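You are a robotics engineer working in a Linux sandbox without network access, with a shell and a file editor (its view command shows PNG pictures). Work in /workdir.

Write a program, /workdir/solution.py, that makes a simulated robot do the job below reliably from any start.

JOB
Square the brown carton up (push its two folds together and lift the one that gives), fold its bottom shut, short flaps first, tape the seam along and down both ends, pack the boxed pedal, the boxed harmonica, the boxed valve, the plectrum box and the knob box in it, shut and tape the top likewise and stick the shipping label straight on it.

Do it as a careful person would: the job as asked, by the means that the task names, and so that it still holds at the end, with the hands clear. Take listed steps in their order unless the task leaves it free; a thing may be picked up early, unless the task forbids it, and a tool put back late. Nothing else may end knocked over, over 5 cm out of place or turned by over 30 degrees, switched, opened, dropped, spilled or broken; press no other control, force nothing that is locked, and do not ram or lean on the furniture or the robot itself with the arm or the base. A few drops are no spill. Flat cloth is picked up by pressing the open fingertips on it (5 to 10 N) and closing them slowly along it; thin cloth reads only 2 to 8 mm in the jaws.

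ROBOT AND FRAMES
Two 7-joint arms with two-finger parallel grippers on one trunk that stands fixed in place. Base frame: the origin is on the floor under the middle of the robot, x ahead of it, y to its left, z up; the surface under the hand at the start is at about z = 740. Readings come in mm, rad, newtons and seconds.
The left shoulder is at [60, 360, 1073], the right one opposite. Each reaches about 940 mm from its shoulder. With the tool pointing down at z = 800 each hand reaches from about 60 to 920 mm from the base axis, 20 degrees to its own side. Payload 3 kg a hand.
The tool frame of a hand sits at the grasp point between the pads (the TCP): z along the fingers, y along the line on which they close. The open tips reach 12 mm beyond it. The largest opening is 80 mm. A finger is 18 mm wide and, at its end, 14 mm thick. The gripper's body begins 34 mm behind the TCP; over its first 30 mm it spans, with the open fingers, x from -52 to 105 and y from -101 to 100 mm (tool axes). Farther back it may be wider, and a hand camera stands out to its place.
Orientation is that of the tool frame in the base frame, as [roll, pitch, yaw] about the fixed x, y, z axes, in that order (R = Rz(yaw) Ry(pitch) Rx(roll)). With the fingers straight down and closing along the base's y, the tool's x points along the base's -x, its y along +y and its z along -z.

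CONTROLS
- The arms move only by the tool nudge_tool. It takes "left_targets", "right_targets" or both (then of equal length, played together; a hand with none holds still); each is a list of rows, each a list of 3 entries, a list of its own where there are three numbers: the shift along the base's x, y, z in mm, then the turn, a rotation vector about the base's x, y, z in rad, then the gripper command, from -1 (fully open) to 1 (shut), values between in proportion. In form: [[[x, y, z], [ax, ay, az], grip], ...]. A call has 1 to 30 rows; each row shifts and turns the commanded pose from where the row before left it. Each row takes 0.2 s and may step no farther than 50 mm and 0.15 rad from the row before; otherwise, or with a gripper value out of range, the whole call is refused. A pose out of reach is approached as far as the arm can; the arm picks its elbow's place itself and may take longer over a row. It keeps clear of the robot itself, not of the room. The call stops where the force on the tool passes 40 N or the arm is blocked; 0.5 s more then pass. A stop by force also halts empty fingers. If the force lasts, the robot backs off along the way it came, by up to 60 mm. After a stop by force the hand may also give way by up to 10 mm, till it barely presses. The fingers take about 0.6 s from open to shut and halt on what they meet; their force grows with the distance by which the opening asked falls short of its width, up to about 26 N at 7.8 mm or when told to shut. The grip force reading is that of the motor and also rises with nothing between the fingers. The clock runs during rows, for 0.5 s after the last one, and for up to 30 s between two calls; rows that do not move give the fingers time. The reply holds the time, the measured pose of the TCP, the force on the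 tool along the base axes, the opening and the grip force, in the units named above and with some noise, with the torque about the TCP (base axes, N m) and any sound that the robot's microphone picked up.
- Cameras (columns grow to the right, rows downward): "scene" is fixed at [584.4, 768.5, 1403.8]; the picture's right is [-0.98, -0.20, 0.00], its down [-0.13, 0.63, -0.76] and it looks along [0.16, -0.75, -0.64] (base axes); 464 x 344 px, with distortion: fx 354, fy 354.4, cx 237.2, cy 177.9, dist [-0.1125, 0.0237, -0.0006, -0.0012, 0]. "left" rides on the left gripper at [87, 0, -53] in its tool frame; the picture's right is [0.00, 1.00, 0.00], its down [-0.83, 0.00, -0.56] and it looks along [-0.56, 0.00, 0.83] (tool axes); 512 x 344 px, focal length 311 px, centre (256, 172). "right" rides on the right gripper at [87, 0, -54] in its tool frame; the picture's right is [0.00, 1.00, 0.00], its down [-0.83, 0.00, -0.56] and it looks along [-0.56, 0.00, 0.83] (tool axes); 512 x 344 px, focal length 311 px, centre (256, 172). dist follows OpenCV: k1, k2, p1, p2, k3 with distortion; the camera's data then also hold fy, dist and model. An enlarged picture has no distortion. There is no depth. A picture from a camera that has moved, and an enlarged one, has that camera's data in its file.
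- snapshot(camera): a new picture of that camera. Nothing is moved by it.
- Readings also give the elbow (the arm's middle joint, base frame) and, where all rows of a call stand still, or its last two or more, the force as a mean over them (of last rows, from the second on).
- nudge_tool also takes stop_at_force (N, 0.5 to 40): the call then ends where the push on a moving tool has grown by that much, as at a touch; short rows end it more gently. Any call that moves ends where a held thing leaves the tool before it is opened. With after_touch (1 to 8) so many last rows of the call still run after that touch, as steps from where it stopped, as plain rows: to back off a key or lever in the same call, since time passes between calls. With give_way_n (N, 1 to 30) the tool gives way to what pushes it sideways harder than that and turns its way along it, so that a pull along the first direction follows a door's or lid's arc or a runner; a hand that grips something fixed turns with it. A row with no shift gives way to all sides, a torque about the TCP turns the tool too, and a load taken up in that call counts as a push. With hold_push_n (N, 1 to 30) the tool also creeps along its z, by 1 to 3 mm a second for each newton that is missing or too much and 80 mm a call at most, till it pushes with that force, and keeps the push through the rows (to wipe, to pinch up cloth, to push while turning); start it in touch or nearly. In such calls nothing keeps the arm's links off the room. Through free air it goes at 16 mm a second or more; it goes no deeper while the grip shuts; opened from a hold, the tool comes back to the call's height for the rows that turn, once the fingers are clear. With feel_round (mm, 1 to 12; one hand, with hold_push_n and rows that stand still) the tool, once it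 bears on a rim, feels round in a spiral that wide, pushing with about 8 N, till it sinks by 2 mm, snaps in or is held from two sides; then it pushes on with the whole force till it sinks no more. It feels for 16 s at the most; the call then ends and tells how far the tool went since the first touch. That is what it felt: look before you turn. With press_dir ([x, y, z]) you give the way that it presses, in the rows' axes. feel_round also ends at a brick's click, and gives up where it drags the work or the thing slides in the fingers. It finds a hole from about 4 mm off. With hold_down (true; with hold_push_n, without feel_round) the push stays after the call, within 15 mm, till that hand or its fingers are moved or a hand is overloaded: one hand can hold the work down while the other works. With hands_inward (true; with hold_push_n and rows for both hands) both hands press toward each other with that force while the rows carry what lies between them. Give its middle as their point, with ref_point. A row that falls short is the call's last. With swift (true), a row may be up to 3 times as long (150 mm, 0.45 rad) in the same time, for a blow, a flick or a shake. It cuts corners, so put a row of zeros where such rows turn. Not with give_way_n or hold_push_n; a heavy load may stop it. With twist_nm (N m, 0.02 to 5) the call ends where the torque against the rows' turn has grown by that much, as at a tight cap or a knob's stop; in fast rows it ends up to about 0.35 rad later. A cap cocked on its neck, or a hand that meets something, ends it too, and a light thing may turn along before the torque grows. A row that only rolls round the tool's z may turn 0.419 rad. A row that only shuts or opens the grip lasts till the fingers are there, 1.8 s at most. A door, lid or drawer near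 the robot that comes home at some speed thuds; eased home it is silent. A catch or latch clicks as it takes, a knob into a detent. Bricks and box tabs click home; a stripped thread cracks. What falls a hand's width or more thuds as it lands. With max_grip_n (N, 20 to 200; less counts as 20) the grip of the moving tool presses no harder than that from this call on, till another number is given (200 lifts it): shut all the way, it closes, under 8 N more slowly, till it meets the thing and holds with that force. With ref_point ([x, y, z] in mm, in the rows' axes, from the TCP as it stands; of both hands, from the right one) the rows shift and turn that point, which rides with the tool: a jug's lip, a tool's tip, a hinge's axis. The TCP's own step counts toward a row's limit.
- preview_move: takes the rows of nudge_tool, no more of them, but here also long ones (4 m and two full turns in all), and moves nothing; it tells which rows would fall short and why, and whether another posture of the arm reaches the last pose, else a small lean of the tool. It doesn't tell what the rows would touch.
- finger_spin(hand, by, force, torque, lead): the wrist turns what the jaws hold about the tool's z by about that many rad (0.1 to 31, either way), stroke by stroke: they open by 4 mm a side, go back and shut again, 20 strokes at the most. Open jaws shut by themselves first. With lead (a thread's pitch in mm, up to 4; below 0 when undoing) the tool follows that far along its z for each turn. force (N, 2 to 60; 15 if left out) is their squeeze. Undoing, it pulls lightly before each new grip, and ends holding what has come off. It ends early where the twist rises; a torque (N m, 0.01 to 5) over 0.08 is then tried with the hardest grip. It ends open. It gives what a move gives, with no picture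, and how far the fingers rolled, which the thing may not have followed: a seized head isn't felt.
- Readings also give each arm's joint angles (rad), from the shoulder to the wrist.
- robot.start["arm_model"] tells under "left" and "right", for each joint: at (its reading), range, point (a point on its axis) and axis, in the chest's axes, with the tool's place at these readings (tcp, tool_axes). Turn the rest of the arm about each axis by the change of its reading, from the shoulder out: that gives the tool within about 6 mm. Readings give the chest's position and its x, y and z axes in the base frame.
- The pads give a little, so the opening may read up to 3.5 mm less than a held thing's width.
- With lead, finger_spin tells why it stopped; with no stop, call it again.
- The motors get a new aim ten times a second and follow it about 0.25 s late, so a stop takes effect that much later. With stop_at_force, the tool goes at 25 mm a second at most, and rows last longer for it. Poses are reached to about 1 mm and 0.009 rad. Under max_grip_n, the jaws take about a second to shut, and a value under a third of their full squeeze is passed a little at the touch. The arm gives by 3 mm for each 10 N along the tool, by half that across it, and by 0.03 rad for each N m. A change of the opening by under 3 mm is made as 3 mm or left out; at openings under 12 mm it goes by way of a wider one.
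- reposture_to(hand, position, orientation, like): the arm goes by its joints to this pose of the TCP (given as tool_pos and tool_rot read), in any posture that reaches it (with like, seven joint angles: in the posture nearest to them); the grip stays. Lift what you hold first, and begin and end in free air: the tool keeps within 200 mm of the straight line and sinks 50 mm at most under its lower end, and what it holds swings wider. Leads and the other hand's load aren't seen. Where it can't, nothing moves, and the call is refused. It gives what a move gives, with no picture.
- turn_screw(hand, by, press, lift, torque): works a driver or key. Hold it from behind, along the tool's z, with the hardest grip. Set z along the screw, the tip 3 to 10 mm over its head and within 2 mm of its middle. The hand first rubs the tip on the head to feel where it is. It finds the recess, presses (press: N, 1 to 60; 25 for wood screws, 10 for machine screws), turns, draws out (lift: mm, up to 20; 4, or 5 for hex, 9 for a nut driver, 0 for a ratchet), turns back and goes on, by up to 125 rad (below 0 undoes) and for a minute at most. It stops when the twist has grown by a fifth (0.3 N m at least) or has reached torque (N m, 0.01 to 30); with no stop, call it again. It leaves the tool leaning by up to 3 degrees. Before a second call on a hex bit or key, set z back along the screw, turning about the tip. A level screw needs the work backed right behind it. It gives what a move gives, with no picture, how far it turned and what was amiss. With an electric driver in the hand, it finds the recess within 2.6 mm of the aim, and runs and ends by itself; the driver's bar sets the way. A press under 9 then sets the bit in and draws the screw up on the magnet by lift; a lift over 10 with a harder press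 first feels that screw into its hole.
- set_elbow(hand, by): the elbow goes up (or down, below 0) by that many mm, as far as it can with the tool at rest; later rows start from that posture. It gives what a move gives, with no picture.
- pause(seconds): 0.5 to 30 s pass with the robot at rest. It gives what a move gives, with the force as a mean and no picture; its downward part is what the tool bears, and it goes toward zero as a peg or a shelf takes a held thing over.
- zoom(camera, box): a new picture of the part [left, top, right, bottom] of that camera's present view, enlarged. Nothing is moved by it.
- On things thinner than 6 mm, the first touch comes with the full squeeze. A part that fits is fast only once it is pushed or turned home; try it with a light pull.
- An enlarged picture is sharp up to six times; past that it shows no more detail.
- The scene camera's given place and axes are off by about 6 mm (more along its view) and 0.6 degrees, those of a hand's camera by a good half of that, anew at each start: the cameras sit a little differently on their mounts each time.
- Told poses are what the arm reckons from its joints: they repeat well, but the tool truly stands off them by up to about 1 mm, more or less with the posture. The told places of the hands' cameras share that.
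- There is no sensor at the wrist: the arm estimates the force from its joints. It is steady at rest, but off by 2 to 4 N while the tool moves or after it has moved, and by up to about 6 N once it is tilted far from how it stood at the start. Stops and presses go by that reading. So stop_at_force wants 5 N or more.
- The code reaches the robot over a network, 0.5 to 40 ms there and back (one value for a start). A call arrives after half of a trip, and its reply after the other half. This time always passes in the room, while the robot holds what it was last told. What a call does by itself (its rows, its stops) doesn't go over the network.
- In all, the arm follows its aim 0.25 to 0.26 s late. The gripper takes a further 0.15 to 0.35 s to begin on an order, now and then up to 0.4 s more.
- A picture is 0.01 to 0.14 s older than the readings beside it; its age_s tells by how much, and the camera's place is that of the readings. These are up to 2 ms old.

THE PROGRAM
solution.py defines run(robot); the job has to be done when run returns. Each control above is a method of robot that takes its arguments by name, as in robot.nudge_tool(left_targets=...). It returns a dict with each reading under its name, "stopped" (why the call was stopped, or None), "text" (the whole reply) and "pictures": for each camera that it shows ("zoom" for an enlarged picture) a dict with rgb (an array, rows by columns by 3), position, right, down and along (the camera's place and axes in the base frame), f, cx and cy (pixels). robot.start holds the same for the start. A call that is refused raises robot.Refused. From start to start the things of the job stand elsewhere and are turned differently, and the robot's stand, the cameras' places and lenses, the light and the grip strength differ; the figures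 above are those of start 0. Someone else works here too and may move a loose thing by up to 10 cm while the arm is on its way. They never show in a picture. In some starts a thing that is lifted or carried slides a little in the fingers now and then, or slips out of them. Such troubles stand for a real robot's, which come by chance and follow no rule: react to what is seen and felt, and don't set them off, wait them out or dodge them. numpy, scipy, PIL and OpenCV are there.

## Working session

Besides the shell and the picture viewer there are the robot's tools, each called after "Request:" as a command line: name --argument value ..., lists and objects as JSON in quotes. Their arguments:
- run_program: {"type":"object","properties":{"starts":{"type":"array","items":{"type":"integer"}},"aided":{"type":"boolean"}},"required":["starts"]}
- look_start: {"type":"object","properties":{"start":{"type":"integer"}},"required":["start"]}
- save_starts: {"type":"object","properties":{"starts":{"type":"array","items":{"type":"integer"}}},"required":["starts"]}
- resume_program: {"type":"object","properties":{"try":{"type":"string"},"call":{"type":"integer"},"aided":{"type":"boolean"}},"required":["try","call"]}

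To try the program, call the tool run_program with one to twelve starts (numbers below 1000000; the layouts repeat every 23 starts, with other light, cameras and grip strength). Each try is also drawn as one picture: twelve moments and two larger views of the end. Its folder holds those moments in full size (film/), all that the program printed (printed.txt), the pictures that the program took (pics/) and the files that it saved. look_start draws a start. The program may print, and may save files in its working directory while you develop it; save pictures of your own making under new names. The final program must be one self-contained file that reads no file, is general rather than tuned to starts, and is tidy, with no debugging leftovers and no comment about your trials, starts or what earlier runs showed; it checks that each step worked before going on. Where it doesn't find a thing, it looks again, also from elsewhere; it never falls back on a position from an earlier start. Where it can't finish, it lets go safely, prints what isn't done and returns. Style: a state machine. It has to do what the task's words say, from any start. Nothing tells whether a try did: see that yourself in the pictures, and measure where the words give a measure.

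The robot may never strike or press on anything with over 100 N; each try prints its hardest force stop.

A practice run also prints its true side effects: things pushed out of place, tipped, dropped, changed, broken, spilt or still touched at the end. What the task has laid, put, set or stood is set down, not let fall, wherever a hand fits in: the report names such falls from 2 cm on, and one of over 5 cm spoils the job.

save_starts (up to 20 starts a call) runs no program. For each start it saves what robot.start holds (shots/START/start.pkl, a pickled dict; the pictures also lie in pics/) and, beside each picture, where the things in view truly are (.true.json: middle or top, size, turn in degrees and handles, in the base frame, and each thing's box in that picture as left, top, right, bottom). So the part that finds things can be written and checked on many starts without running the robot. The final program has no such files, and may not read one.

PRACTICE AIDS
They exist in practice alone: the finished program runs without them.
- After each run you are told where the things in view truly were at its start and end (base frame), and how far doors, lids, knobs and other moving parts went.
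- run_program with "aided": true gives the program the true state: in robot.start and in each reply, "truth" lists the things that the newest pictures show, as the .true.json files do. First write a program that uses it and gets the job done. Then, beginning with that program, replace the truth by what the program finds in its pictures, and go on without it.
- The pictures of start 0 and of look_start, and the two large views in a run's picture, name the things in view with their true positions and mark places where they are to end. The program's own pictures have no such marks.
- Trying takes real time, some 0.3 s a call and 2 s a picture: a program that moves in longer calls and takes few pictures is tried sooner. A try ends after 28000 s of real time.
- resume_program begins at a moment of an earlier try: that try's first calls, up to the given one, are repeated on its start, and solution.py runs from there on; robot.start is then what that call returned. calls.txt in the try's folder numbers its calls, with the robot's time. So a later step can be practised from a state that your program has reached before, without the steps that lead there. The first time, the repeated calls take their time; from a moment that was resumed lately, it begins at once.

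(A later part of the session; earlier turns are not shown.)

```bash
cd /workdir; ls dev runs | head -120
```

```text
dev:
ana.py
e1.py
e10.py
e11.py
e12.py
e13.py
e14.py
e15.py
e16.py
e17.py
e18.py
e19.py
e2.py
e20.py
e21.py
e22.py
e23.py
e3.py
e4.py
e5.py
e6.py
e7.py
e8.py
e8b.py
e9.py
fake.py
kin.py
layouts.pkl
lib0.py
lib1.py
lib2.py
lib3.py
m.sh
mk.sh
mont.py
strip.py
tail.py
vis.py

runs:
003_start0
004_start0
005_start0
006_start0
007_start0
008_start0
009_start0
010_start0
011_start0
012_start0
013_start0
014_start0
015_start0
016_start0
017_start0
018_start0
019_start0
020_start0
021_start0
022_start0
023_start0
024_start0
025_start0
026_start0
027_start0
028_start0
029_start0
030_start0
031_start0
032_start0
033_start0
034_start0
035_start0
036_start0
037_start0
038_start0
039_start0
040_start0
041_start0
042_start0
043_start0
044_start0
045_start0
046_start0
047_start0
048_start0
049_start0
```

```bash
cd /workdir; cat dev/lib1.py dev/lib2.py dev/lib3.py; cat dev/m.sh; cat dev/tail.py
```

```text
import math, pickle, time
import numpy as np, cv2
from scipy.spatial.transform import Rotation as Rot
np.set_printoptions(precision=1, suppress=True, linewidth=200)
DOWN = np.diag([-1., 1., -1.])
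X, Y, Z = np.eye(3)
HANDS = ('left', 'right')
def V(*a): return np.array(a, float)
def unit(v):
    v = np.asarray(v, float); return v / np.linalg.norm(v)
def rot(axis, deg): return Rot.from_rotvec(unit(axis) * math.radians(deg)).as_matrix()
def sind(a): return math.sin(math.radians(a))
def cosd(a): return math.cos(math.radians(a))
def frame(z, y=None, x=None):
    z = unit(z)
    if y is not None:
        x = unit(np.cross(y, z)); y = np.cross(z, x)
    else:
        y = unit(np.cross(z, x)); x = np.cross(y, z)
    return np.column_stack([x, y, z])
def grip_of(mm): return float(np.clip(1 - mm / 40., -1, 1))
def split(h, R):
    z = R[:, 2]; ax = np.cross(-Z, z); n = np.linalg.norm(ax)
    sw = ax / n * math.atan2(n, -z[2]) if n > 1e-9 else np.zeros(3)
    T = Rot.from_rotvec(-sw).as_matrix() @ R @ DOWN; mid = -1.45 if h == 'left' else 1.45
    return np.r_[sw, (math.atan2(T[1, 0], T[0, 0]) - mid + math.pi) % (2 * math.pi) - math.pi + mid]
def turn_path(h, R, Q, k):
    if np.linalg.norm(Rot.from_matrix(Q @ R.T).as_rotvec()) < .5 or min(R[2, 2], Q[2, 2]) > -.4 or (max(R[2, 2], Q[2, 2]) > -.4 and np.linalg.norm(Rot.from_matrix(Q @ R.T).as_rotvec()) < 2.3):
        rv = Rot.from_matrix(Q @ R.T).as_rotvec(); return [Rot.from_rotvec(rv * j / k).as_matrix() @ R for j in range(k + 1)]
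    return [Rot.from_rotvec(v[:3]).as_matrix() @ Rot.from_rotvec(v[3] * Z).as_matrix() @ DOWN for v in np.linspace(split(h, R), split(h, Q), k + 1)]
def swing_len(h, R, Q):
    Rs = turn_path(h, R, Q, 8); return 8 * max(np.linalg.norm(Rot.from_matrix(b @ a.T).as_rotvec()) for a, b in zip(Rs, Rs[1:]))
class Bot:
    def __init__(s, robot):
        Bot.me = s; s.r = robot; s.last = robot.start; s.calls = 0; s.strict = True
        s.g = {h: 1.0 if robot.start[h + '_finger_force'] > 8 else grip_of(robot.start[h + '_opening']) for h in HANDS}
        s.truth = {}; s.note(robot.start); s.cmd = {}
        for h in HANDS: s.sync(h)
    def sync(s, h): s.cmd[h] = (s.pos(h), s.R(h))
    def note(s, rep):
        for t in rep.get('truth') or []: s.truth[t['name']] = t
        if 'left_tool_pos' in rep: s.last = rep
        return rep
    def pos(s, h): return V(*s.last[h + '_tool_pos'])
    def R(s, h): return Rot.from_euler('xyz', s.last[h + '_tool_rot']).as_matrix()
    def F(s, h): return V(*s.last[h + '_force'])
    def at(s, h): return s.cmd[h][0].copy()
    def legs(s, h, wps, step, turn):
        p, R = s.cmd[h]; out = []
        for w in wps:
            q = p if w[0] is None else V(*w[0]); Q = R if len(w) < 2 or w[1] is None else w[1]
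            if len(w) > 2 and w[2] is not None: s.g[h] = grip_of(w[2])
            k = max(1, math.ceil(np.linalg.norm(q - p) / step), math.ceil(1.02 * swing_len(h, R, Q) / turn))
            out.append((p, R, q, Q, s.g[h], k)); p, R = q, Q
        s.cmd[h] = (p, R)
        return out
    def go(s, left=None, right=None, step=45, turn=0.14, tail=0, say=False, **kw):
        plan = {h: s.legs(h, w if isinstance(w, list) else [w], step, turn) for h, w in (('left', left), ('right', right)) if w is not None}
        rows = {h: [] for h in plan}
        m = max(len(v) for v in plan.values())
        for h in plan: plan[h] += [(*s.cmd[h], *s.cmd[h], s.g[h], 1)] * (m - len(plan[h]))
        for i in range(m):
            k = max(plan[h][i][5] for h in plan)
            for h in plan:
                p, R, q, Q, g, _ = plan[h][i]; Rs = turn_path(h, R, Q, k)
                rows[h] += [[((q - p) / k).tolist(), Rot.from_matrix(Rs[j + 1] @ Rs[j].T).as_rotvec().tolist(), g] for j in range(k)]
        for h in rows: rows[h] += [[[0, 0, 0], [0, 0, 0], s.g[h]]] * tail
        for a in range(0, len(next(iter(rows.values()))), 30):
            rep = s.note(s.r.nudge_tool(**{h + '_targets': rows[h][a:a + 30] for h in rows}, **kw))
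            if rep['stopped']:
                for h in plan: s.sync(h)
                break
        if 'hold_push_n' in kw or 'give_way_n' in kw:
            for h in plan: s.sync(h)
        off = max(np.linalg.norm(s.pos(h) - s.at(h)) for h in plan)
        if say or off > 8 or (rep['stopped'] and 'as was asked' not in rep['stopped']): s.show(list(plan), rep)
        if s.strict and any(np.linalg.norm(s.pos(h) - s.at(h)) > 6 + 0.8 * np.linalg.norm(s.F(h)) for h in plan): raise RuntimeError([l for l in rep['text'].split('\n') if not l.startswith(('left_', 'right_', 'chest'))])
        if rep['stopped'] and 'as was asked' not in rep['stopped'] and s.strict: raise RuntimeError(rep['stopped'])
        return rep
    def by(s, h, d, **kw): return s.go(**{h: (s.at(h) + d,)}, **kw)
    def grip(s, h, mm, **kw): return s.go(**{h: (None, None, mm)}, **kw)
    def show(s, hs, rep=None):
        rep = rep or s.last
        print('t%.0f' % rep['time_s'], *['%s p%s e%.0f F%s o%.1f' % (h[0], s.pos(h).round(), np.linalg.norm(s.pos(h) - s.at(h)), s.F(h).round(), rep[h + '_opening']) for h in hs], (rep['stopped'] or '')[:90], *[l for l in rep['text'].split('\n') if l.split(':')[0] not in rep][:2])
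    def snap(s, cam, name=None, box=None):
        rep = s.note(s.r.snapshot(camera=cam) if box is None else s.r.zoom(camera=cam, box=box))
        p = rep['pictures'][cam if box is None else 'zoom']
        if name:
            cv2.imwrite(name + '.png', upright(p)[:, :, ::-1]); pickle.dump((p, rep.get('truth')), open(name + '.pkl', 'wb'))
        return p
def cam_pose(eye, target, up_hint):
    a = unit(V(*target) - V(*eye)); r = unit(np.cross(up_hint, a)); d = np.cross(a, r)
    C = np.column_stack([r, d, a]); T = np.column_stack([[0, 1, 0], [-.826, 0, -.5636], [-.5636, 0, .826]])
    R = Rot.from_matrix(C @ T.T).as_matrix()
    return V(*eye) - R @ V(87, 0, -53.5), R
def angles(b):
    return {n.replace('brown carton ', ''): t['now'] for n, t in b.truth.items() if 'now' in t}
def report(b, name=None, cam='scene', box=(110, 70, 330, 250)):
    b.truth = {}
    b.snap(cam, name, list(box) if box and cam == 'scene' else None); c = b.truth.get('brown carton')
    print('>', name, 't%.0f' % b.last['time_s'], c and ([int(v) for v in c['centre']], c['yaw'], c['tilt']), ' '.join('%s=%.0f' % (''.join(w[0] for w in k.split()[:2]), v) for k, v in sorted(angles(b).items()) if abs(v) > .5))
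def upright(p):
    k = int(np.argmax([-p['down'][2], p['right'][2], p['down'][2], -p['right'][2]]))
    return np.ascontiguousarray(np.rot90(p['rgb'], k))
def _repost(s, h, p, R, like=(0, 0.1, 0, 2.1, 0, 0.9, 0)):
    s.note(s.r.reposture_to(hand=h, position=[float(v) for v in p], orientation=Rot.from_matrix(R).as_euler('xyz').tolist(), like=list(like))); s.sync(h)
    s.cmd[h] = (V(*p), R)
Bot.repost = _repost
def parts(b):
    for n, t in b.truth.items():
        if 'carton' in n: print(n[13:], *['%s=%s' % (k[:3], v) for k, v in t.items() if k not in ('name', 'box', 'moves', 'shut_open', 'handles')])
def ang(b, name):
    b.truth = {}
    for c in ('left', 'right'): b.snap(c)
    t = dict(b.truth); b.snap('scene', name, [110, 70, 330, 250]); c = b.truth.get('brown carton')
    print('>', name, 't%.0f' % b.last['time_s'], c and ([int(v) for v in c['centre']], c['yaw'], c['tilt']), ' '.join('%s=%.0f' % (''.join(w[0] for w in k.split()[:2]), v) for k, v in sorted(angles(b).items()) if abs(v) > .5))
def both(seq): return {h: [w[h] for w in seq] for h in HANDS}
SG = (('left', 1), ('right', -1))
def reach(h, p, R):
    d = V(60, 360 if h == 'left' else -360, 1073) - (p - 207 * R[:, 2]); a = d @ R[:, 2]
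    return math.hypot(a, math.sqrt(d @ d - a * a) - 88)
def lean(h, p, R, *rest):
    ax = np.cross(V(*p) - V(60, 360 if h == 'left' else -360, 0), Z)
    for t in range(0, 40):
        if reach(h, p, rot(ax, t) @ R) < 692: break
    return (p, rot(ax, t) @ R) + rest
def zoom_on(b, name, target, half=60, cam='scene'):
    p = b.cams.setdefault(cam, None) if hasattr(b, 'cams') else None
    b.cams = getattr(b, 'cams', {})
    if p is None or cam != 'scene': p = b.cams[cam] = b.snap(cam)
    H, W = p['rgb'].shape[:2]
    d = V(*target) - p['position']; u = p['cx'] + p['f'] * (d @ p['right']) / (d @ p['along']); v = p['cy'] + p['f'] * (d @ p['down']) / (d @ p['along'])
    u = np.clip(u, half, W - half); v = np.clip(v, half * H / W, H - half * H / W)
    b.truth = {}; b.snap(cam, name, [int(u - half), int(v - half * H / W), int(u + half), int(v + half * H / W)])
    c = b.truth.get('brown carton'); g = b.truth.get('red tape gun')
    print('>', name, 't%.0f' % b.last['time_s'], c and ([int(v) for v in c['centre']], c['yaw'], c['tilt']), ' '.join('%s=%.0f' % (''.join(w[0] for w in k.split()[:2]), v) for k, v in sorted(angles(b).items()) if abs(v) > .5 and 'wall' not in k),
          'gun', g and b.R('right').T @ (V(*g['centre']) - b.pos('right')), 'FL', b.F('left').round(), 'FR', b.F('right').round(), [n for n in b.truth if 'tape' in n and 'gun' not in n])
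class Tape:
    G = rot(Y, 17.4); roller = V(-175.5, -33.3, 55.7)
    def __init__(s, b, c, psi): s.b = b; s.c = V(c[0], c[1], 0); s.psi = psi; s.T = V(-cosd(psi), sind(psi), 0); s.M = V(sind(psi), cosd(psi), 0)
    def P(s, t, m, z): return s.c + t * s.T + m * s.M + z * Z
    def gun(s, t, z, th):
        R = rot(Z, -s.psi) @ rot(Y, th - 90) @ frame(Y, x=Z) @ s.G.T
        return s.P(t, 0, z) - R @ s.roller, R
    def where(s):
        p = s.b.pos('right') + s.b.R('right') @ s.roller - s.c; F = s.b.F('right')
        print('   roller t %.1f m %.1f z %.1f  Ft %.1f Fz %.1f o%.1f' % (p @ s.T, p @ s.M, p[2], F @ s.T, F[2], s.b.last['right_opening']), s.b.last['right_joint angles'])
class Box:
    def __init__(s, x, y, psi, rim):
        s.c = V(x, y, 0); s.psi = psi; s.rim = rim; s.T = V(-cosd(psi), sind(psi), 0); s.M = V(sind(psi), cosd(psi), 0)
    def P(s, t, m, h): return s.c + t * s.T + m * s.M + (s.rim + h) * Z
    def flap(s, n, t, r, d):
        half, h = (111.75, -4) if abs(n @ s.T) > .7 else (76.7, 0)
        return s.P(0, 0, h) + n * (half - r * sind(t) + d * cosd(t)) + (r * cosd(t) + d * sind(t)) * Z
def true_box(b, k, name=None):
    if type(b.r).__name__ == "Fake": return k
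    for cam in ('scene', 'left', 'right'):
        b.truth = {}
        if cam == 'scene': zoom_on(b, name, k.P(0, 0, 0), 70)
        else: b.snap(cam)
        c = b.truth.get('brown carton')
        if c: break
    psi = (-c['yaw'] - k.psi + 90) % 180 - 90 + k.psi; M = V(sind(psi), cosd(psi), 0); p = V(*c['centre'])
    p = p + M * 76.7 * np.sign((k.c - p) @ M); print('   box', p, psi)
    return Box(p[0], p[1], psi, k.rim)
def pinch_yaw(b, k, k2):
    def pinch(f, dz=0):
        psi = k.psi + (k2.psi - k.psi) * f; c = k.c + (k2.c - k.c) * f
        return Box(c[0], c[1], psi, k.rim).P(111.75, 0, 51 + dz), rot(Z, -90 - psi) @ DOWN
    b.go(left=[pinch(0, 70) + (40,), pinch(0)], step=30); b.grip('left', 0, tail=3)
    b.go(left=[pinch(0, 8)] + [pinch(f, 12) for f in np.linspace(0, 1, 12)] + [pinch(1, 0)], step=10, say=True)
    b.grip('left', 30, tail=3); b.by('left', 70 * Z)
def splay_long(b, k, far=-95):
    def splay(t, up=0): return {h: lean(h, k.flap(s * k.M, t, 62, -2) - 9 * s * k.M + (12 + up) * Z, frame(-Z - s * k.M * .12, x=s * k.M), 0) for h, s in SG}
    b.go(**{h: (k.P(0, 150 * s, 140), frame(-Z, x=s * k.M), 0) for h, s in SG})
    b.go(**splay(4, 50)); b.go(**splay(4))
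    b.go(**both([splay(t) for t in np.linspace(-10, far, 9)]), step=8, say=True); b.r.pause(seconds=12)
    b.go(**splay(-60, 20), step=15); b.go(**splay(-60, 110), step=20)
def touch(h, k, n, t, r, R, side=1, shift=0):
    N = side * (n * cosd(t) + Z * sind(t))
    for _ in range(2):
        p = k.flap(n, t, r, 2 * side) - R @ V(9 * np.clip(-N @ R[:, 0] / .15, -1, 1), 0, 12) + shift
        R = lean(h, p, R)[1]
    return p, R, 0
def fold_short(b, k):
    def short(t, r=55, up=0):
        q = {'left': np.interp(t, (0, 60), (8, 22)), 'right': np.interp(t, (0, 60), (5, 10))}
        return {h: touch(h, k, s * k.T, t, r, frame(-Z * cosd(q[h]) - s * k.T * sind(q[h]), x=s * k.T), shift=up * Z) for h, s in SG}
    b.go(**{h: (w[0] + 120 * s * k.M,) + w[1:] for (h, s), w in zip(SG, short(-14, up=70).values())})
    b.go(**short(-14, up=70)); b.go(**short(-14))
    b.go(**both([short(t, 55 - max(0, t - 40) * .4) for t in range(0, 101, 10)] + [short(115, 31), short(130, 30), short(146, 29)]), step=6, say=True)
    goal = short(146, 29)
    for _ in range(3): b.go(**{h: (b.at(h) + goal[h][0] - b.pos(h),) for h in HANDS}, step=3, tail=5, say=True)
    b.r.pause(seconds=18); ang(b, 'short')
    b.go(**short(130, 31, 110), step=15)
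    b.go(**{h: (b.at(h) + 150 * s * k.M + 30 * Z,) for h, s in SG})
def fold_long(b, k):
    def long(t, r, up=0, out=0):
        q = 15 * np.clip(t / 60, 0, 1); o = {}
        for h, s in SG:
            R = frame(-Z * cosd(q) - s * k.M * sind(q), x=s * k.M)
            o[h] = ((k.flap(s * k.M, t, r, 2) if t > 0 else k.flap(s * k.M, t, 75, 2) - 20 * Z) + R @ V(9, 0, -12) + up * Z + out * s * k.M + s * k.T * 22 * q / 15, R, 0)
        return o
    b.go(**long(-60, 55, 70, 14)); b.go(**long(-60, 55, 0, 14), step=20)
    b.go(**both([long(t, 55 - max(0, t - 20) * .23) for t in range(-60, 81, 10)]), step=8, say=True)
    b.go(**long(88, 40), step=4, say=True); b.r.pause(seconds=8)
    b.go(**long(88, 40, 80, 20), step=15)
def hold_flaps(b, k):
    RH = frame(-Z * cosd(12) - k.T * sind(12), x=k.T)
    b.go(right=[(k.P(0, -250, 120), DOWN)], left=[(k.P(60, 0, 115), RH, 60)])
    b.go(left=(k.P(60, 0, 68),)); b.go(left=(k.P(60, 0, 17),), step=5)
    b.go(left=(k.P(60, 0, 8),), step=3); b.go(left=(None,), tail=5, hold_push_n=24, hold_down=True, say=True)
GUN_G = rot(Y, 17.4); ROLLER = V(-175.5, -33.3, 55.7)
def gun_at(k, t, h, th):
    R = rot(Z, -k.psi) @ rot(Y, th - 90) @ frame(Y, x=Z) @ GUN_G.T
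    return k.P(t, 0, h + 1.5) - R @ ROLLER, R
def where(b, k):
    p = b.pos('right') + b.R('right') @ ROLLER - k.P(0, 0, 1.5); F = b.F('right')
    print('   roller t %.1f m %.1f h %.1f  Ft %.1f Fz %.1f o%.1f' % (p @ k.T, p @ k.M, p[2], F @ k.T, F[2], b.last['right_opening']), np.round(b.last['right_joint angles'], 2).tolist())
def pick_gun(b, p, yaw):
    RG = rot(Z, yaw) @ rot(Y, -17) @ DOWN
    b.go(right=[(p - 95 * RG[:, 2], RG, 50), (p,)], step=30); b.grip('right', 0, tail=4)
    if type(b.r).__name__ == 'Fake': b.r.gun = True
    b.by('right', 90 * Z, step=15); b.by('right', 210 * Z)
    R0 = frame(Y, x=Z) @ GUN_G.T
    b.go(right=(V(740, p[1] + 17, 930) - R0 @ ROLLER, R0))
def put_gun(b, p, yaw):
    RG = rot(Z, yaw) @ rot(Y, -17) @ DOWN; R0 = frame(Y, x=Z) @ GUN_G.T
    b.go(right=(V(740, p[1] + 17, 930) - R0 @ ROLLER, R0)); b.go(right=(p + 300 * Z, RG)); b.go(right=(p + 30 * Z,)); b.go(right=(p + 1 * Z,), step=5, say=True)
    if type(b.r).__name__ == 'Fake': b.r.gun = False
    b.grip('right', 50, tail=4); b.go(right=(p - 120 * RG[:, 2],))
def tape_far(b, k):
    p, R = gun_at(k, -142, -62, 90); b.go(right=[(p - 150 * k.M, R), (p, R)]); where(b, k)
    b.go(right=gun_at(k, -115, -62, 90), step=3, tail=3); where(b, k)
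    b.go(right=gun_at(k, -115, -4, 90), step=5); where(b, k)
    b.go(right=[gun_at(k, -113.5 - 8 * cosd(a), 12 * sind(a), 90) for a in (0, 30, 60, 90)] + [gun_at(k, -103, 11.5, 90), gun_at(k, -100, 8.5, 90)], step=4); where(b, k)
    b.go(right=gun_at(k, -50, 8.5, 85), step=5); where(b, k)
def lift_off(b, h, d=45 * Z):
    b.strict = False; b.by(h, d, step=10); b.sync(h); b.strict = True
def rehold(b, k):
    lift_off(b, 'left'); b.go(left=(k.P(60, 130, 80),))
    RL = frame(-Z * cosd(38) - k.M * sind(38), x=k.M)
    b.go(left=[(k.P(-20, 130, 70), RL, 0), (k.P(-20, 64, 35),), (k.P(-20, 62, 19),)], step=30)
    b.go(left=(None,), tail=5, hold_push_n=22, hold_down=True, press_dir=[0, 0, -1], say=True)
def roller(b, k):
    p = b.pos('right') + b.R('right') @ ROLLER - k.P(0, 0, 1.5); return V(p @ k.T, p[2])
def tape_near(b, k):
    b.go(right=gun_at(k, 30, 7.5, 55), step=6); where(b, k)
    b.go(right=[gun_at(k, 90, 4, 27), gun_at(k, 106, 4, 25)], step=6); where(b, k)
    b.go(right=[gun_at(k, 108, 13, 25)] + [gun_at(k, 113.5 + 15 * sind(a), 14 * cosd(a), 25) for a in (0, 30, 60, 90)] + [gun_at(k, 128.5, -8, 25)], step=4); where(b, k)
    for t in np.arange(126, 112, -1.5):
        b.go(right=gun_at(k, t, -8, 25), step=4, tail=2); print(t, end=''); where(b, k)
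        if roller(b, k)[0] - t > 3.5 or b.last['right_opening'] > 22.3: break
    b.go(right=gun_at(k, t, -40, 25), step=5); where(b, k)
    b.go(right=gun_at(k, t, -72, 25), step=5); where(b, k)
def clamp(c, Q, half, gap, u0, op=40, phi=12):
    out = {}
    for h, s in SG:
        u = V(sind(u0), 0, -cosd(u0)); d = -s * Y * cosd(phi) + u * sind(phi)
        out[h] = (c + Q @ (s * Y * (half + 12 * cosd(phi) + 9 * sind(phi) + gap)), Q @ frame(d, x=-u), op)
    return out
def tumble(b, half, c0, Q0, u0, c1, yaw1, z):
    b.go(**clamp(V(c0[0], c0[1], c0[2]), Q0, half, 22, u0), step=25)
    b.go(**clamp(c0, Q0, half, -4.5, u0), step=4, tail=2, say=True)
    mid = V((c0[0] + c1[0]) / 2, c1[1], z)
    b.go(**both([clamp(c0 + 12 * Z, Q0, half, -4.5, u0), clamp(V(c0[0], c0[1], z), Q0, half, -4.5, u0), clamp(mid, np.eye(3), half, -4.5, u0)]), step=10, turn=.04, say=True)
    b.go(**both([clamp(mid, rot(Y, a), half, -4.5, u0) for a in range(10, 91, 10)]), turn=.07, say=True)
    Q1 = rot(Z, yaw1) @ rot(Y, 90)
    b.go(**both([clamp(c1 + 30 * Z, Q1, half, -4.5, u0), clamp(c1, Q1, half, -4.5, u0)]), step=8, turn=.04, say=True)
    b.go(**clamp(c1, Q1, half, 22, u0), step=6)
    return Q1
def turn_upright(b, k, k2):
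    c0 = k.P(30, 0, -37); Q0 = rot(Z, -k.psi); y = k2.c[1]
    b.go(**clamp(c0 + 150 * Z, Q0, 78.5, 40, 45))
    c1 = V(705, y, 740 + 113.5 + 30 - .5)
    tumble(b, 78.5, c0, Q0, 45, c1, 0, 952); zoom_on(b, 'end', c1, 70)
    c0 = V(705 + 38.5 - 88, y, 740 + 113.5 + 45); c1 = k2.P(-45, 0, 0); c1[2] = 740 + 88 - .5
    Q1 = tumble(b, 78.5, c0, np.eye(3), 75, c1, -k2.psi, 935); zoom_on(b, 'up', c1, 70)
    b.go(**clamp(c1 + 190 * Z, Q1, 78.5, 40, 75))
def inside(k, t, m, z, p, b): return k.P(t, m, z - k.rim), rot(k.M, b) @ rot(k.T, -p) @ frame(-Z, x=k.M)
def pick_item(b, name, p, off=0, depth=2):
    it = b.truth[name]; L = rot(Z, it['yaw']) @ X; L = L * np.sign(L[1]); W = np.cross(Z, L)
    R = rot(W, -p) @ frame(-Z, x=L); c = V(*it['centre'][:2], it['foot_top_z'][1] - depth) + off * L
    b.go(left=[(V(c[0], c[1], 1000), R, it['size'][1] + 24), (c + 40 * Z,)]); b.go(left=(c,), step=10); b.grip('left', 0, tail=4)
    b.by('left', 30 * Z, step=10); b.go(left=(V(c[0], c[1], 980),), step=30, say=True)
    return it['size'][1]
#!/bin/bash
# m.sh exp.py [state.pkl]  : build dev solution and dry-run it
cd /workdir; cat dev/lib1.py dev/lib2.py dev/lib3.py $1 dev/tail.py > solution.py; python3 -m py_compile solution.py && [ -n "$2" ] && python3 dev/fake.py $2 $3
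exit 0
_run = run
def run(robot):
    try: _run(robot)
    except RuntimeError as e: print('ERR', str(e)[:400])
    finally:
        b = Bot.me; st = {k: v for k, v in b.last.items() if k != 'pictures'}; st['truth'] = list(b.truth.values()); pickle.dump(st, open('end.pkl', 'wb'))
```

```bash
cd /workdir; for f in e6 e7 e10 e20 e21 e22 e23; do echo "#### $f"; cat dev/$f.py; done
```

```text
#### e6
def run(robot):
    b = Bot(robot)
    c = b.truth['brown carton']; o = V(c['centre'][0], c['centre'][1], 740)
    Q = rot(Z, c['yaw'] + 90); A, B = Q @ Y, Q @ X
    P = lambda a, bb, z: o + a * A + bb * B + z * Z
    RL = rot(B, -8) @ frame(-Z, x=A)
    RR = rot(A, -15) @ frame(-Z, x=-A)
    b.go(left=(P(127, 0, 120), RL, 40), right=(P(-277, -20, 120), RR, 0))
    b.go(left=(P(127, 0, 15),), right=(P(-277, -20, 17),), step=25)
    b.go(left=(P(117 - 12, 0, 15),), right=(P(-269 + 14, -20, 17),), step=2.5, say=True)
    def arc(t, pre=0): return P(-269 + pre + 150 * (1 - cosd(t)), -20, 17 + 150 * (sind(t) - .035))
    b.go(right=(arc(10, 14),), step=2)
    ts = (15, 20, 25, 30, 40, 50, 60); pre = (10, 6, 3, 1, 0, 0, 0)
    b.go(right=[(arc(t, k),) for t, k in zip(ts, pre)], left=[(P(118 - k, 0, 15),) for k in pre], step=8, say=True)
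    report(b, 's60')
    b.go(right=[(arc(t, k),) for t, k in ((50, 0), (40, 0), (30, -3), (20, -10))], step=10)
    b.go(left=(P(135, 0, 150),))
    report(b, 'rel')
    RP = rot(A, -60) @ frame(-Z, x=-B)
    b.go(left=[(P(60, -200, 150), frame(-Z, x=-B), 0), (P(-40, -170, 80), RP), (P(-40, -150, 30),), (P(-40, -118, 24),)], say=True)
    b.by('left', -20 * Z, step=3, stop_at_force=6, say=True)
    b.by('left', -5 * Z, step=3, say=True)
    for ts in (range(30, 91, 10), (100, 110, 120)):
        b.go(right=[(arc(t),) for t in ts], step=10, say=True); report(b, 'o%d' % ts[-1])
    b.go(right=[(arc(t),) for t in (110, 100, 90, 80, 70)], step=10); b.by('right', -30 * A + 60 * Z)
    report(b, 'rel120'); robot.pause(seconds=10); report(b, 'later')
#### e7
def run(robot):
    b = Bot(robot)
    o = V(738, 47, 740)
    Q = rot(Z, 3); A, B = Q @ Y, Q @ X
    P = lambda a, bb, z: o + a * A + bb * B + z * Z
    def arc(t, pre=0): return P(-269 + pre + 150 * (1 - cosd(t)), -10, 17 + 150 * (sind(t) - .035))
    def cycle(top, wait, name):
        b.go(right=[(arc(50, -20) + 40 * Z,), (arc(50, -10),)])
        b.go(right=[(arc(t),) for t in range(60, top + 1, 10)], step=20, say=True)
        if wait: robot.pause(seconds=wait)
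        b.go(right=[(arc(t),) for t in range(top - 10, 59, -10)], step=20); b.by('right', -30 * A + 60 * Z)
        report(b, name)
    cycle(120, 0, 'again')
    cycle(120, 20, 'dwell')
    RR = rot(B, 50) @ frame(-Z, x=-A)
    def arc2(t, r=140, d=7):
        return P(-110, -10, 3.5) + r * (-cosd(t) * A + sind(t) * Z) + (d + 8) * (-sind(t) * A - cosd(t) * Z)
    for top in (140, 160):
        b.go(right=[(arc2(45) - 30 * A + 60 * Z, frame(-Z, x=-A)), (arc2(45),)])
        b.go(right=[(arc2(t), rot(B, max(0, (t - 80)) * .5) @ frame(-Z, x=-A)) for t in range(60, top + 1, 10)], step=20, say=True)
        report(b, 'top%d' % top)
        b.go(right=[(arc2(t), rot(B, max(0, (t - 80)) * .5) @ frame(-Z, x=-A)) for t in range(top - 10, 59, -10)], step=20); b.by('right', -30 * A + 60 * Z)
        report(b, 'rel%d' % top)
#### e10
def hands(c, T, half, gap, u0, phi=12, op=60):
    out = {}
    for h, s in (('left', 1), ('right', -1)):
        u = V(sind(u0), 0, -cosd(u0)); d = -s * Y * cosd(phi) + u * sind(phi)
        out[h] = (c + T @ (s * Y * (half + 12 * cosd(phi) + 9 * sind(phi) + gap)), T @ frame(d, x=-u), op)
    return out
def run(robot):
    b = Bot(robot); I = np.eye(3)
    o = V(743.5, 70, 740); Q = rot(Z, 7); g = -4.5; H = 113.5
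    c = o + 100 * Z
    b.go(**hands(c + 130 * Z, Q, H, 20, 10, op=55)); b.go(**hands(c, Q, H, 12, 10, op=55), step=25)
    b.go(**hands(c, Q, H, g, 10, op=55), step=4, tail=2)
    b.go(**hands(c + 10 * Z, Q, H, g, 10, op=55), step=5)
    c = V(715, -15, 840)
    b.go(**hands(c + 10 * Z, I, H, g, 10, op=55), step=15); b.go(**hands(c, I, H, g, 10, op=55), step=5)
    b.go(**hands(c, I, H, 12, 10, op=55), step=10); report(b, 'moved')
    c = c + 5 * Z
    b.go(**hands(c, I, H, 12, 45), say=True)
    b.go(**hands(c, I, H, g, 45), step=4, tail=2, say=True)
    c1 = V(725, -15, 740 + 125.5); c2 = V(725, -15, 920)
    b.go(**hands(c2, I, H, g, 45), step=10, say=True); report(b, 'mid')
    for k in range(1, 4):
        b.go(**hands(c2, rot(Y, 30 * k), H, g, 45), step=20, turn=.07, say=True); report(b, 't%d' % k)
    b.go(**hands(c1, rot(Y, 90), H, g, 45), step=8, say=True)
    b.go(**hands(c1, rot(Y, 90), H, 25, 45), step=6, say=True); report(b, 'down')
    b.go(**hands(c1 + 200 * Z, rot(Y, 90), H, 60, 45)); b.go(left=(V(520, 330, 1050), DOWN), right=(V(520, -330, 1050), DOWN)); report(b, 'free')
    parts(b)
#### e20
def run(robot):
    b = Bot(robot)
    k = Box(699.5, -14.5, 91, 917); k2 = Box(675, -15, 9, 917)
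    pinch_yaw(b, k, k2); k = true_box(b, k2, 'yawed')
    splay_long(b, k); k = true_box(b, k, 'splayed')
    fold_short(b, k); k = true_box(b, k, 'short')
    fold_long(b, k); k = true_box(b, k, 'long')
    hold_flaps(b, k); k = true_box(b, k, 'held')
    pick_gun(b, V(728, -307, 770), 0)
    p, R = gun_at(k, -142, -58, 90); b.go(right=[(p - 150 * k.M, R), (p, R)]); where(b, k)
#### e21
def run(robot):
    b = Bot(robot); k = Box(679.7, -15.6, 5.3, 917)
    b.cmd['right'] = gun_at(k, -50, 8.5, 85)
    if type(b.r).__name__ == 'Fake': b.r.gun = True
    rehold(b, k)
    tape_near(b, k); zoom_on(b, 'n0', k.P(100, 0, -20), 50)
    for n, (t, th) in enumerate(((122, 40), (124, 52), (127, 60))):
        b.go(right=gun_at(k, t, -72, th), step=5, turn=.05); where(b, k); zoom_on(b, 'n%d' % (n + 1), k.P(100, 0, -20), 50)
    b.go(right=gun_at(k, 170, -72, 60), step=5); where(b, k)
    lift_off(b, 'left'); b.by('left', 40 * Z + 80 * k.M)
    b.go(right=[gun_at(k, 175, 20, 60), (gun_at(k, 175, 20, 60)[0] - 200 * k.M,)])
    put_gun(b, V(728, -307, 770), 0)
    b.go(left=(k.P(190, 0, 50), DOWN, 80), say=True); b.snap('left', 'near')
    b.go(left=(k.P(60, 0, 170), DOWN, 80), say=True); b.snap('left', 'top')
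    zoom_on(b, 'n5', k.P(0, 0, -20), 50)
#### e22
def run(robot):
    b = Bot(robot); k = Box(682, -15, 5, 917); k2 = Box(675, -15, 8, 843)
    b.go(left=(V(600, 250, 1050), DOWN), right=(V(600, -250, 1050), DOWN))
    turn_upright(b, k, k2)
    b.go(left=(V(560, 250, 1050), DOWN), right=(V(560, -250, 1050), DOWN))
    k = true_box(b, k2, 'upright'); parts(b)
    b.go(left=(k.P(60, 0, 170), DOWN, 80)); b.snap('left', 'top')
    splay_long(b, k); k = true_box(b, k, 'splayed')
#### e23
def see(b, k, name):
    tr = dict(b.truth); zoom_on(b, name, k.P(0, 0, -20), 60); b.snap('left'); c = b.truth.get('brown carton inside')
    print('   ', c and (c['top'], c['yaw']), [(n[:12], round((V(*t['centre']) - k.c) @ k.T), round((V(*t['centre']) - k.c) @ k.M), t['centre'][2], t['yaw'], t['tilt']) for n, t in b.truth.items() if 'box' in n and t['centre'][1] < 150])
    b.truth = {**tr, **b.truth}
def run(robot):
    b = Bot(robot); k = Box(672.7, -14, 8, 843); b.strict = False
    b.go(right=(V(560, -300, 1050), DOWN)); b.snap('scene')
    w = pick_item(b, 'boxed valve', 22, off=10)
    b.go(left=[inside(k, 0, 12, 980, 22, 0), inside(k, 0, 12, 900, 22, 0)]); b.go(left=inside(k, 0, 12, 800, 22, 0), step=10, say=True); see(b, k, 'a')
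    b.go(left=inside(k, 16, 12, 792, 22, 17), step=4, turn=.04, say=True); print(b.last['left_joint angles'])
    b.go(left=inside(k, 18, 12, 782, 22, 17), step=3, say=True); see(b, k, 'b')
    b.grip('left', w + 26, tail=4, say=True); see(b, k, 'c')
    b.go(left=inside(k, 16, 12, 800, 22, 17), step=5); b.go(left=inside(k, 0, 12, 805, 22, 0) + (0,), step=5, turn=.05, tail=3)
    b.go(left=inside(k, -6, 12, 800, 22, 0)); b.go(left=inside(k, -6, 12, 774, 22, 0), step=4, say=True); see(b, k, 'd')
    b.go(left=[inside(k, -6 + 12 * f, 12, 774, 22, 0) + (80 * f,) for f in np.linspace(.15, 1, 10)], tail=3, say=True); see(b, k, 'e')
    b.go(left=inside(k, 0, 12, 980, 22, 0), step=20)
    w = pick_item(b, 'boxed harmonica', 22, off=10)
    b.go(left=[inside(k, 0, 12, 980, 22, 0), inside(k, 0, 12, 900, 22, 0)]); b.go(left=inside(k, 0, 12, 825, 22, 0), step=10, say=True)
    b.grip('left', w + 26, tail=4, say=True); b.go(left=inside(k, 0, 12, 980, 22, 0), step=20); see(b, k, 'f')
```

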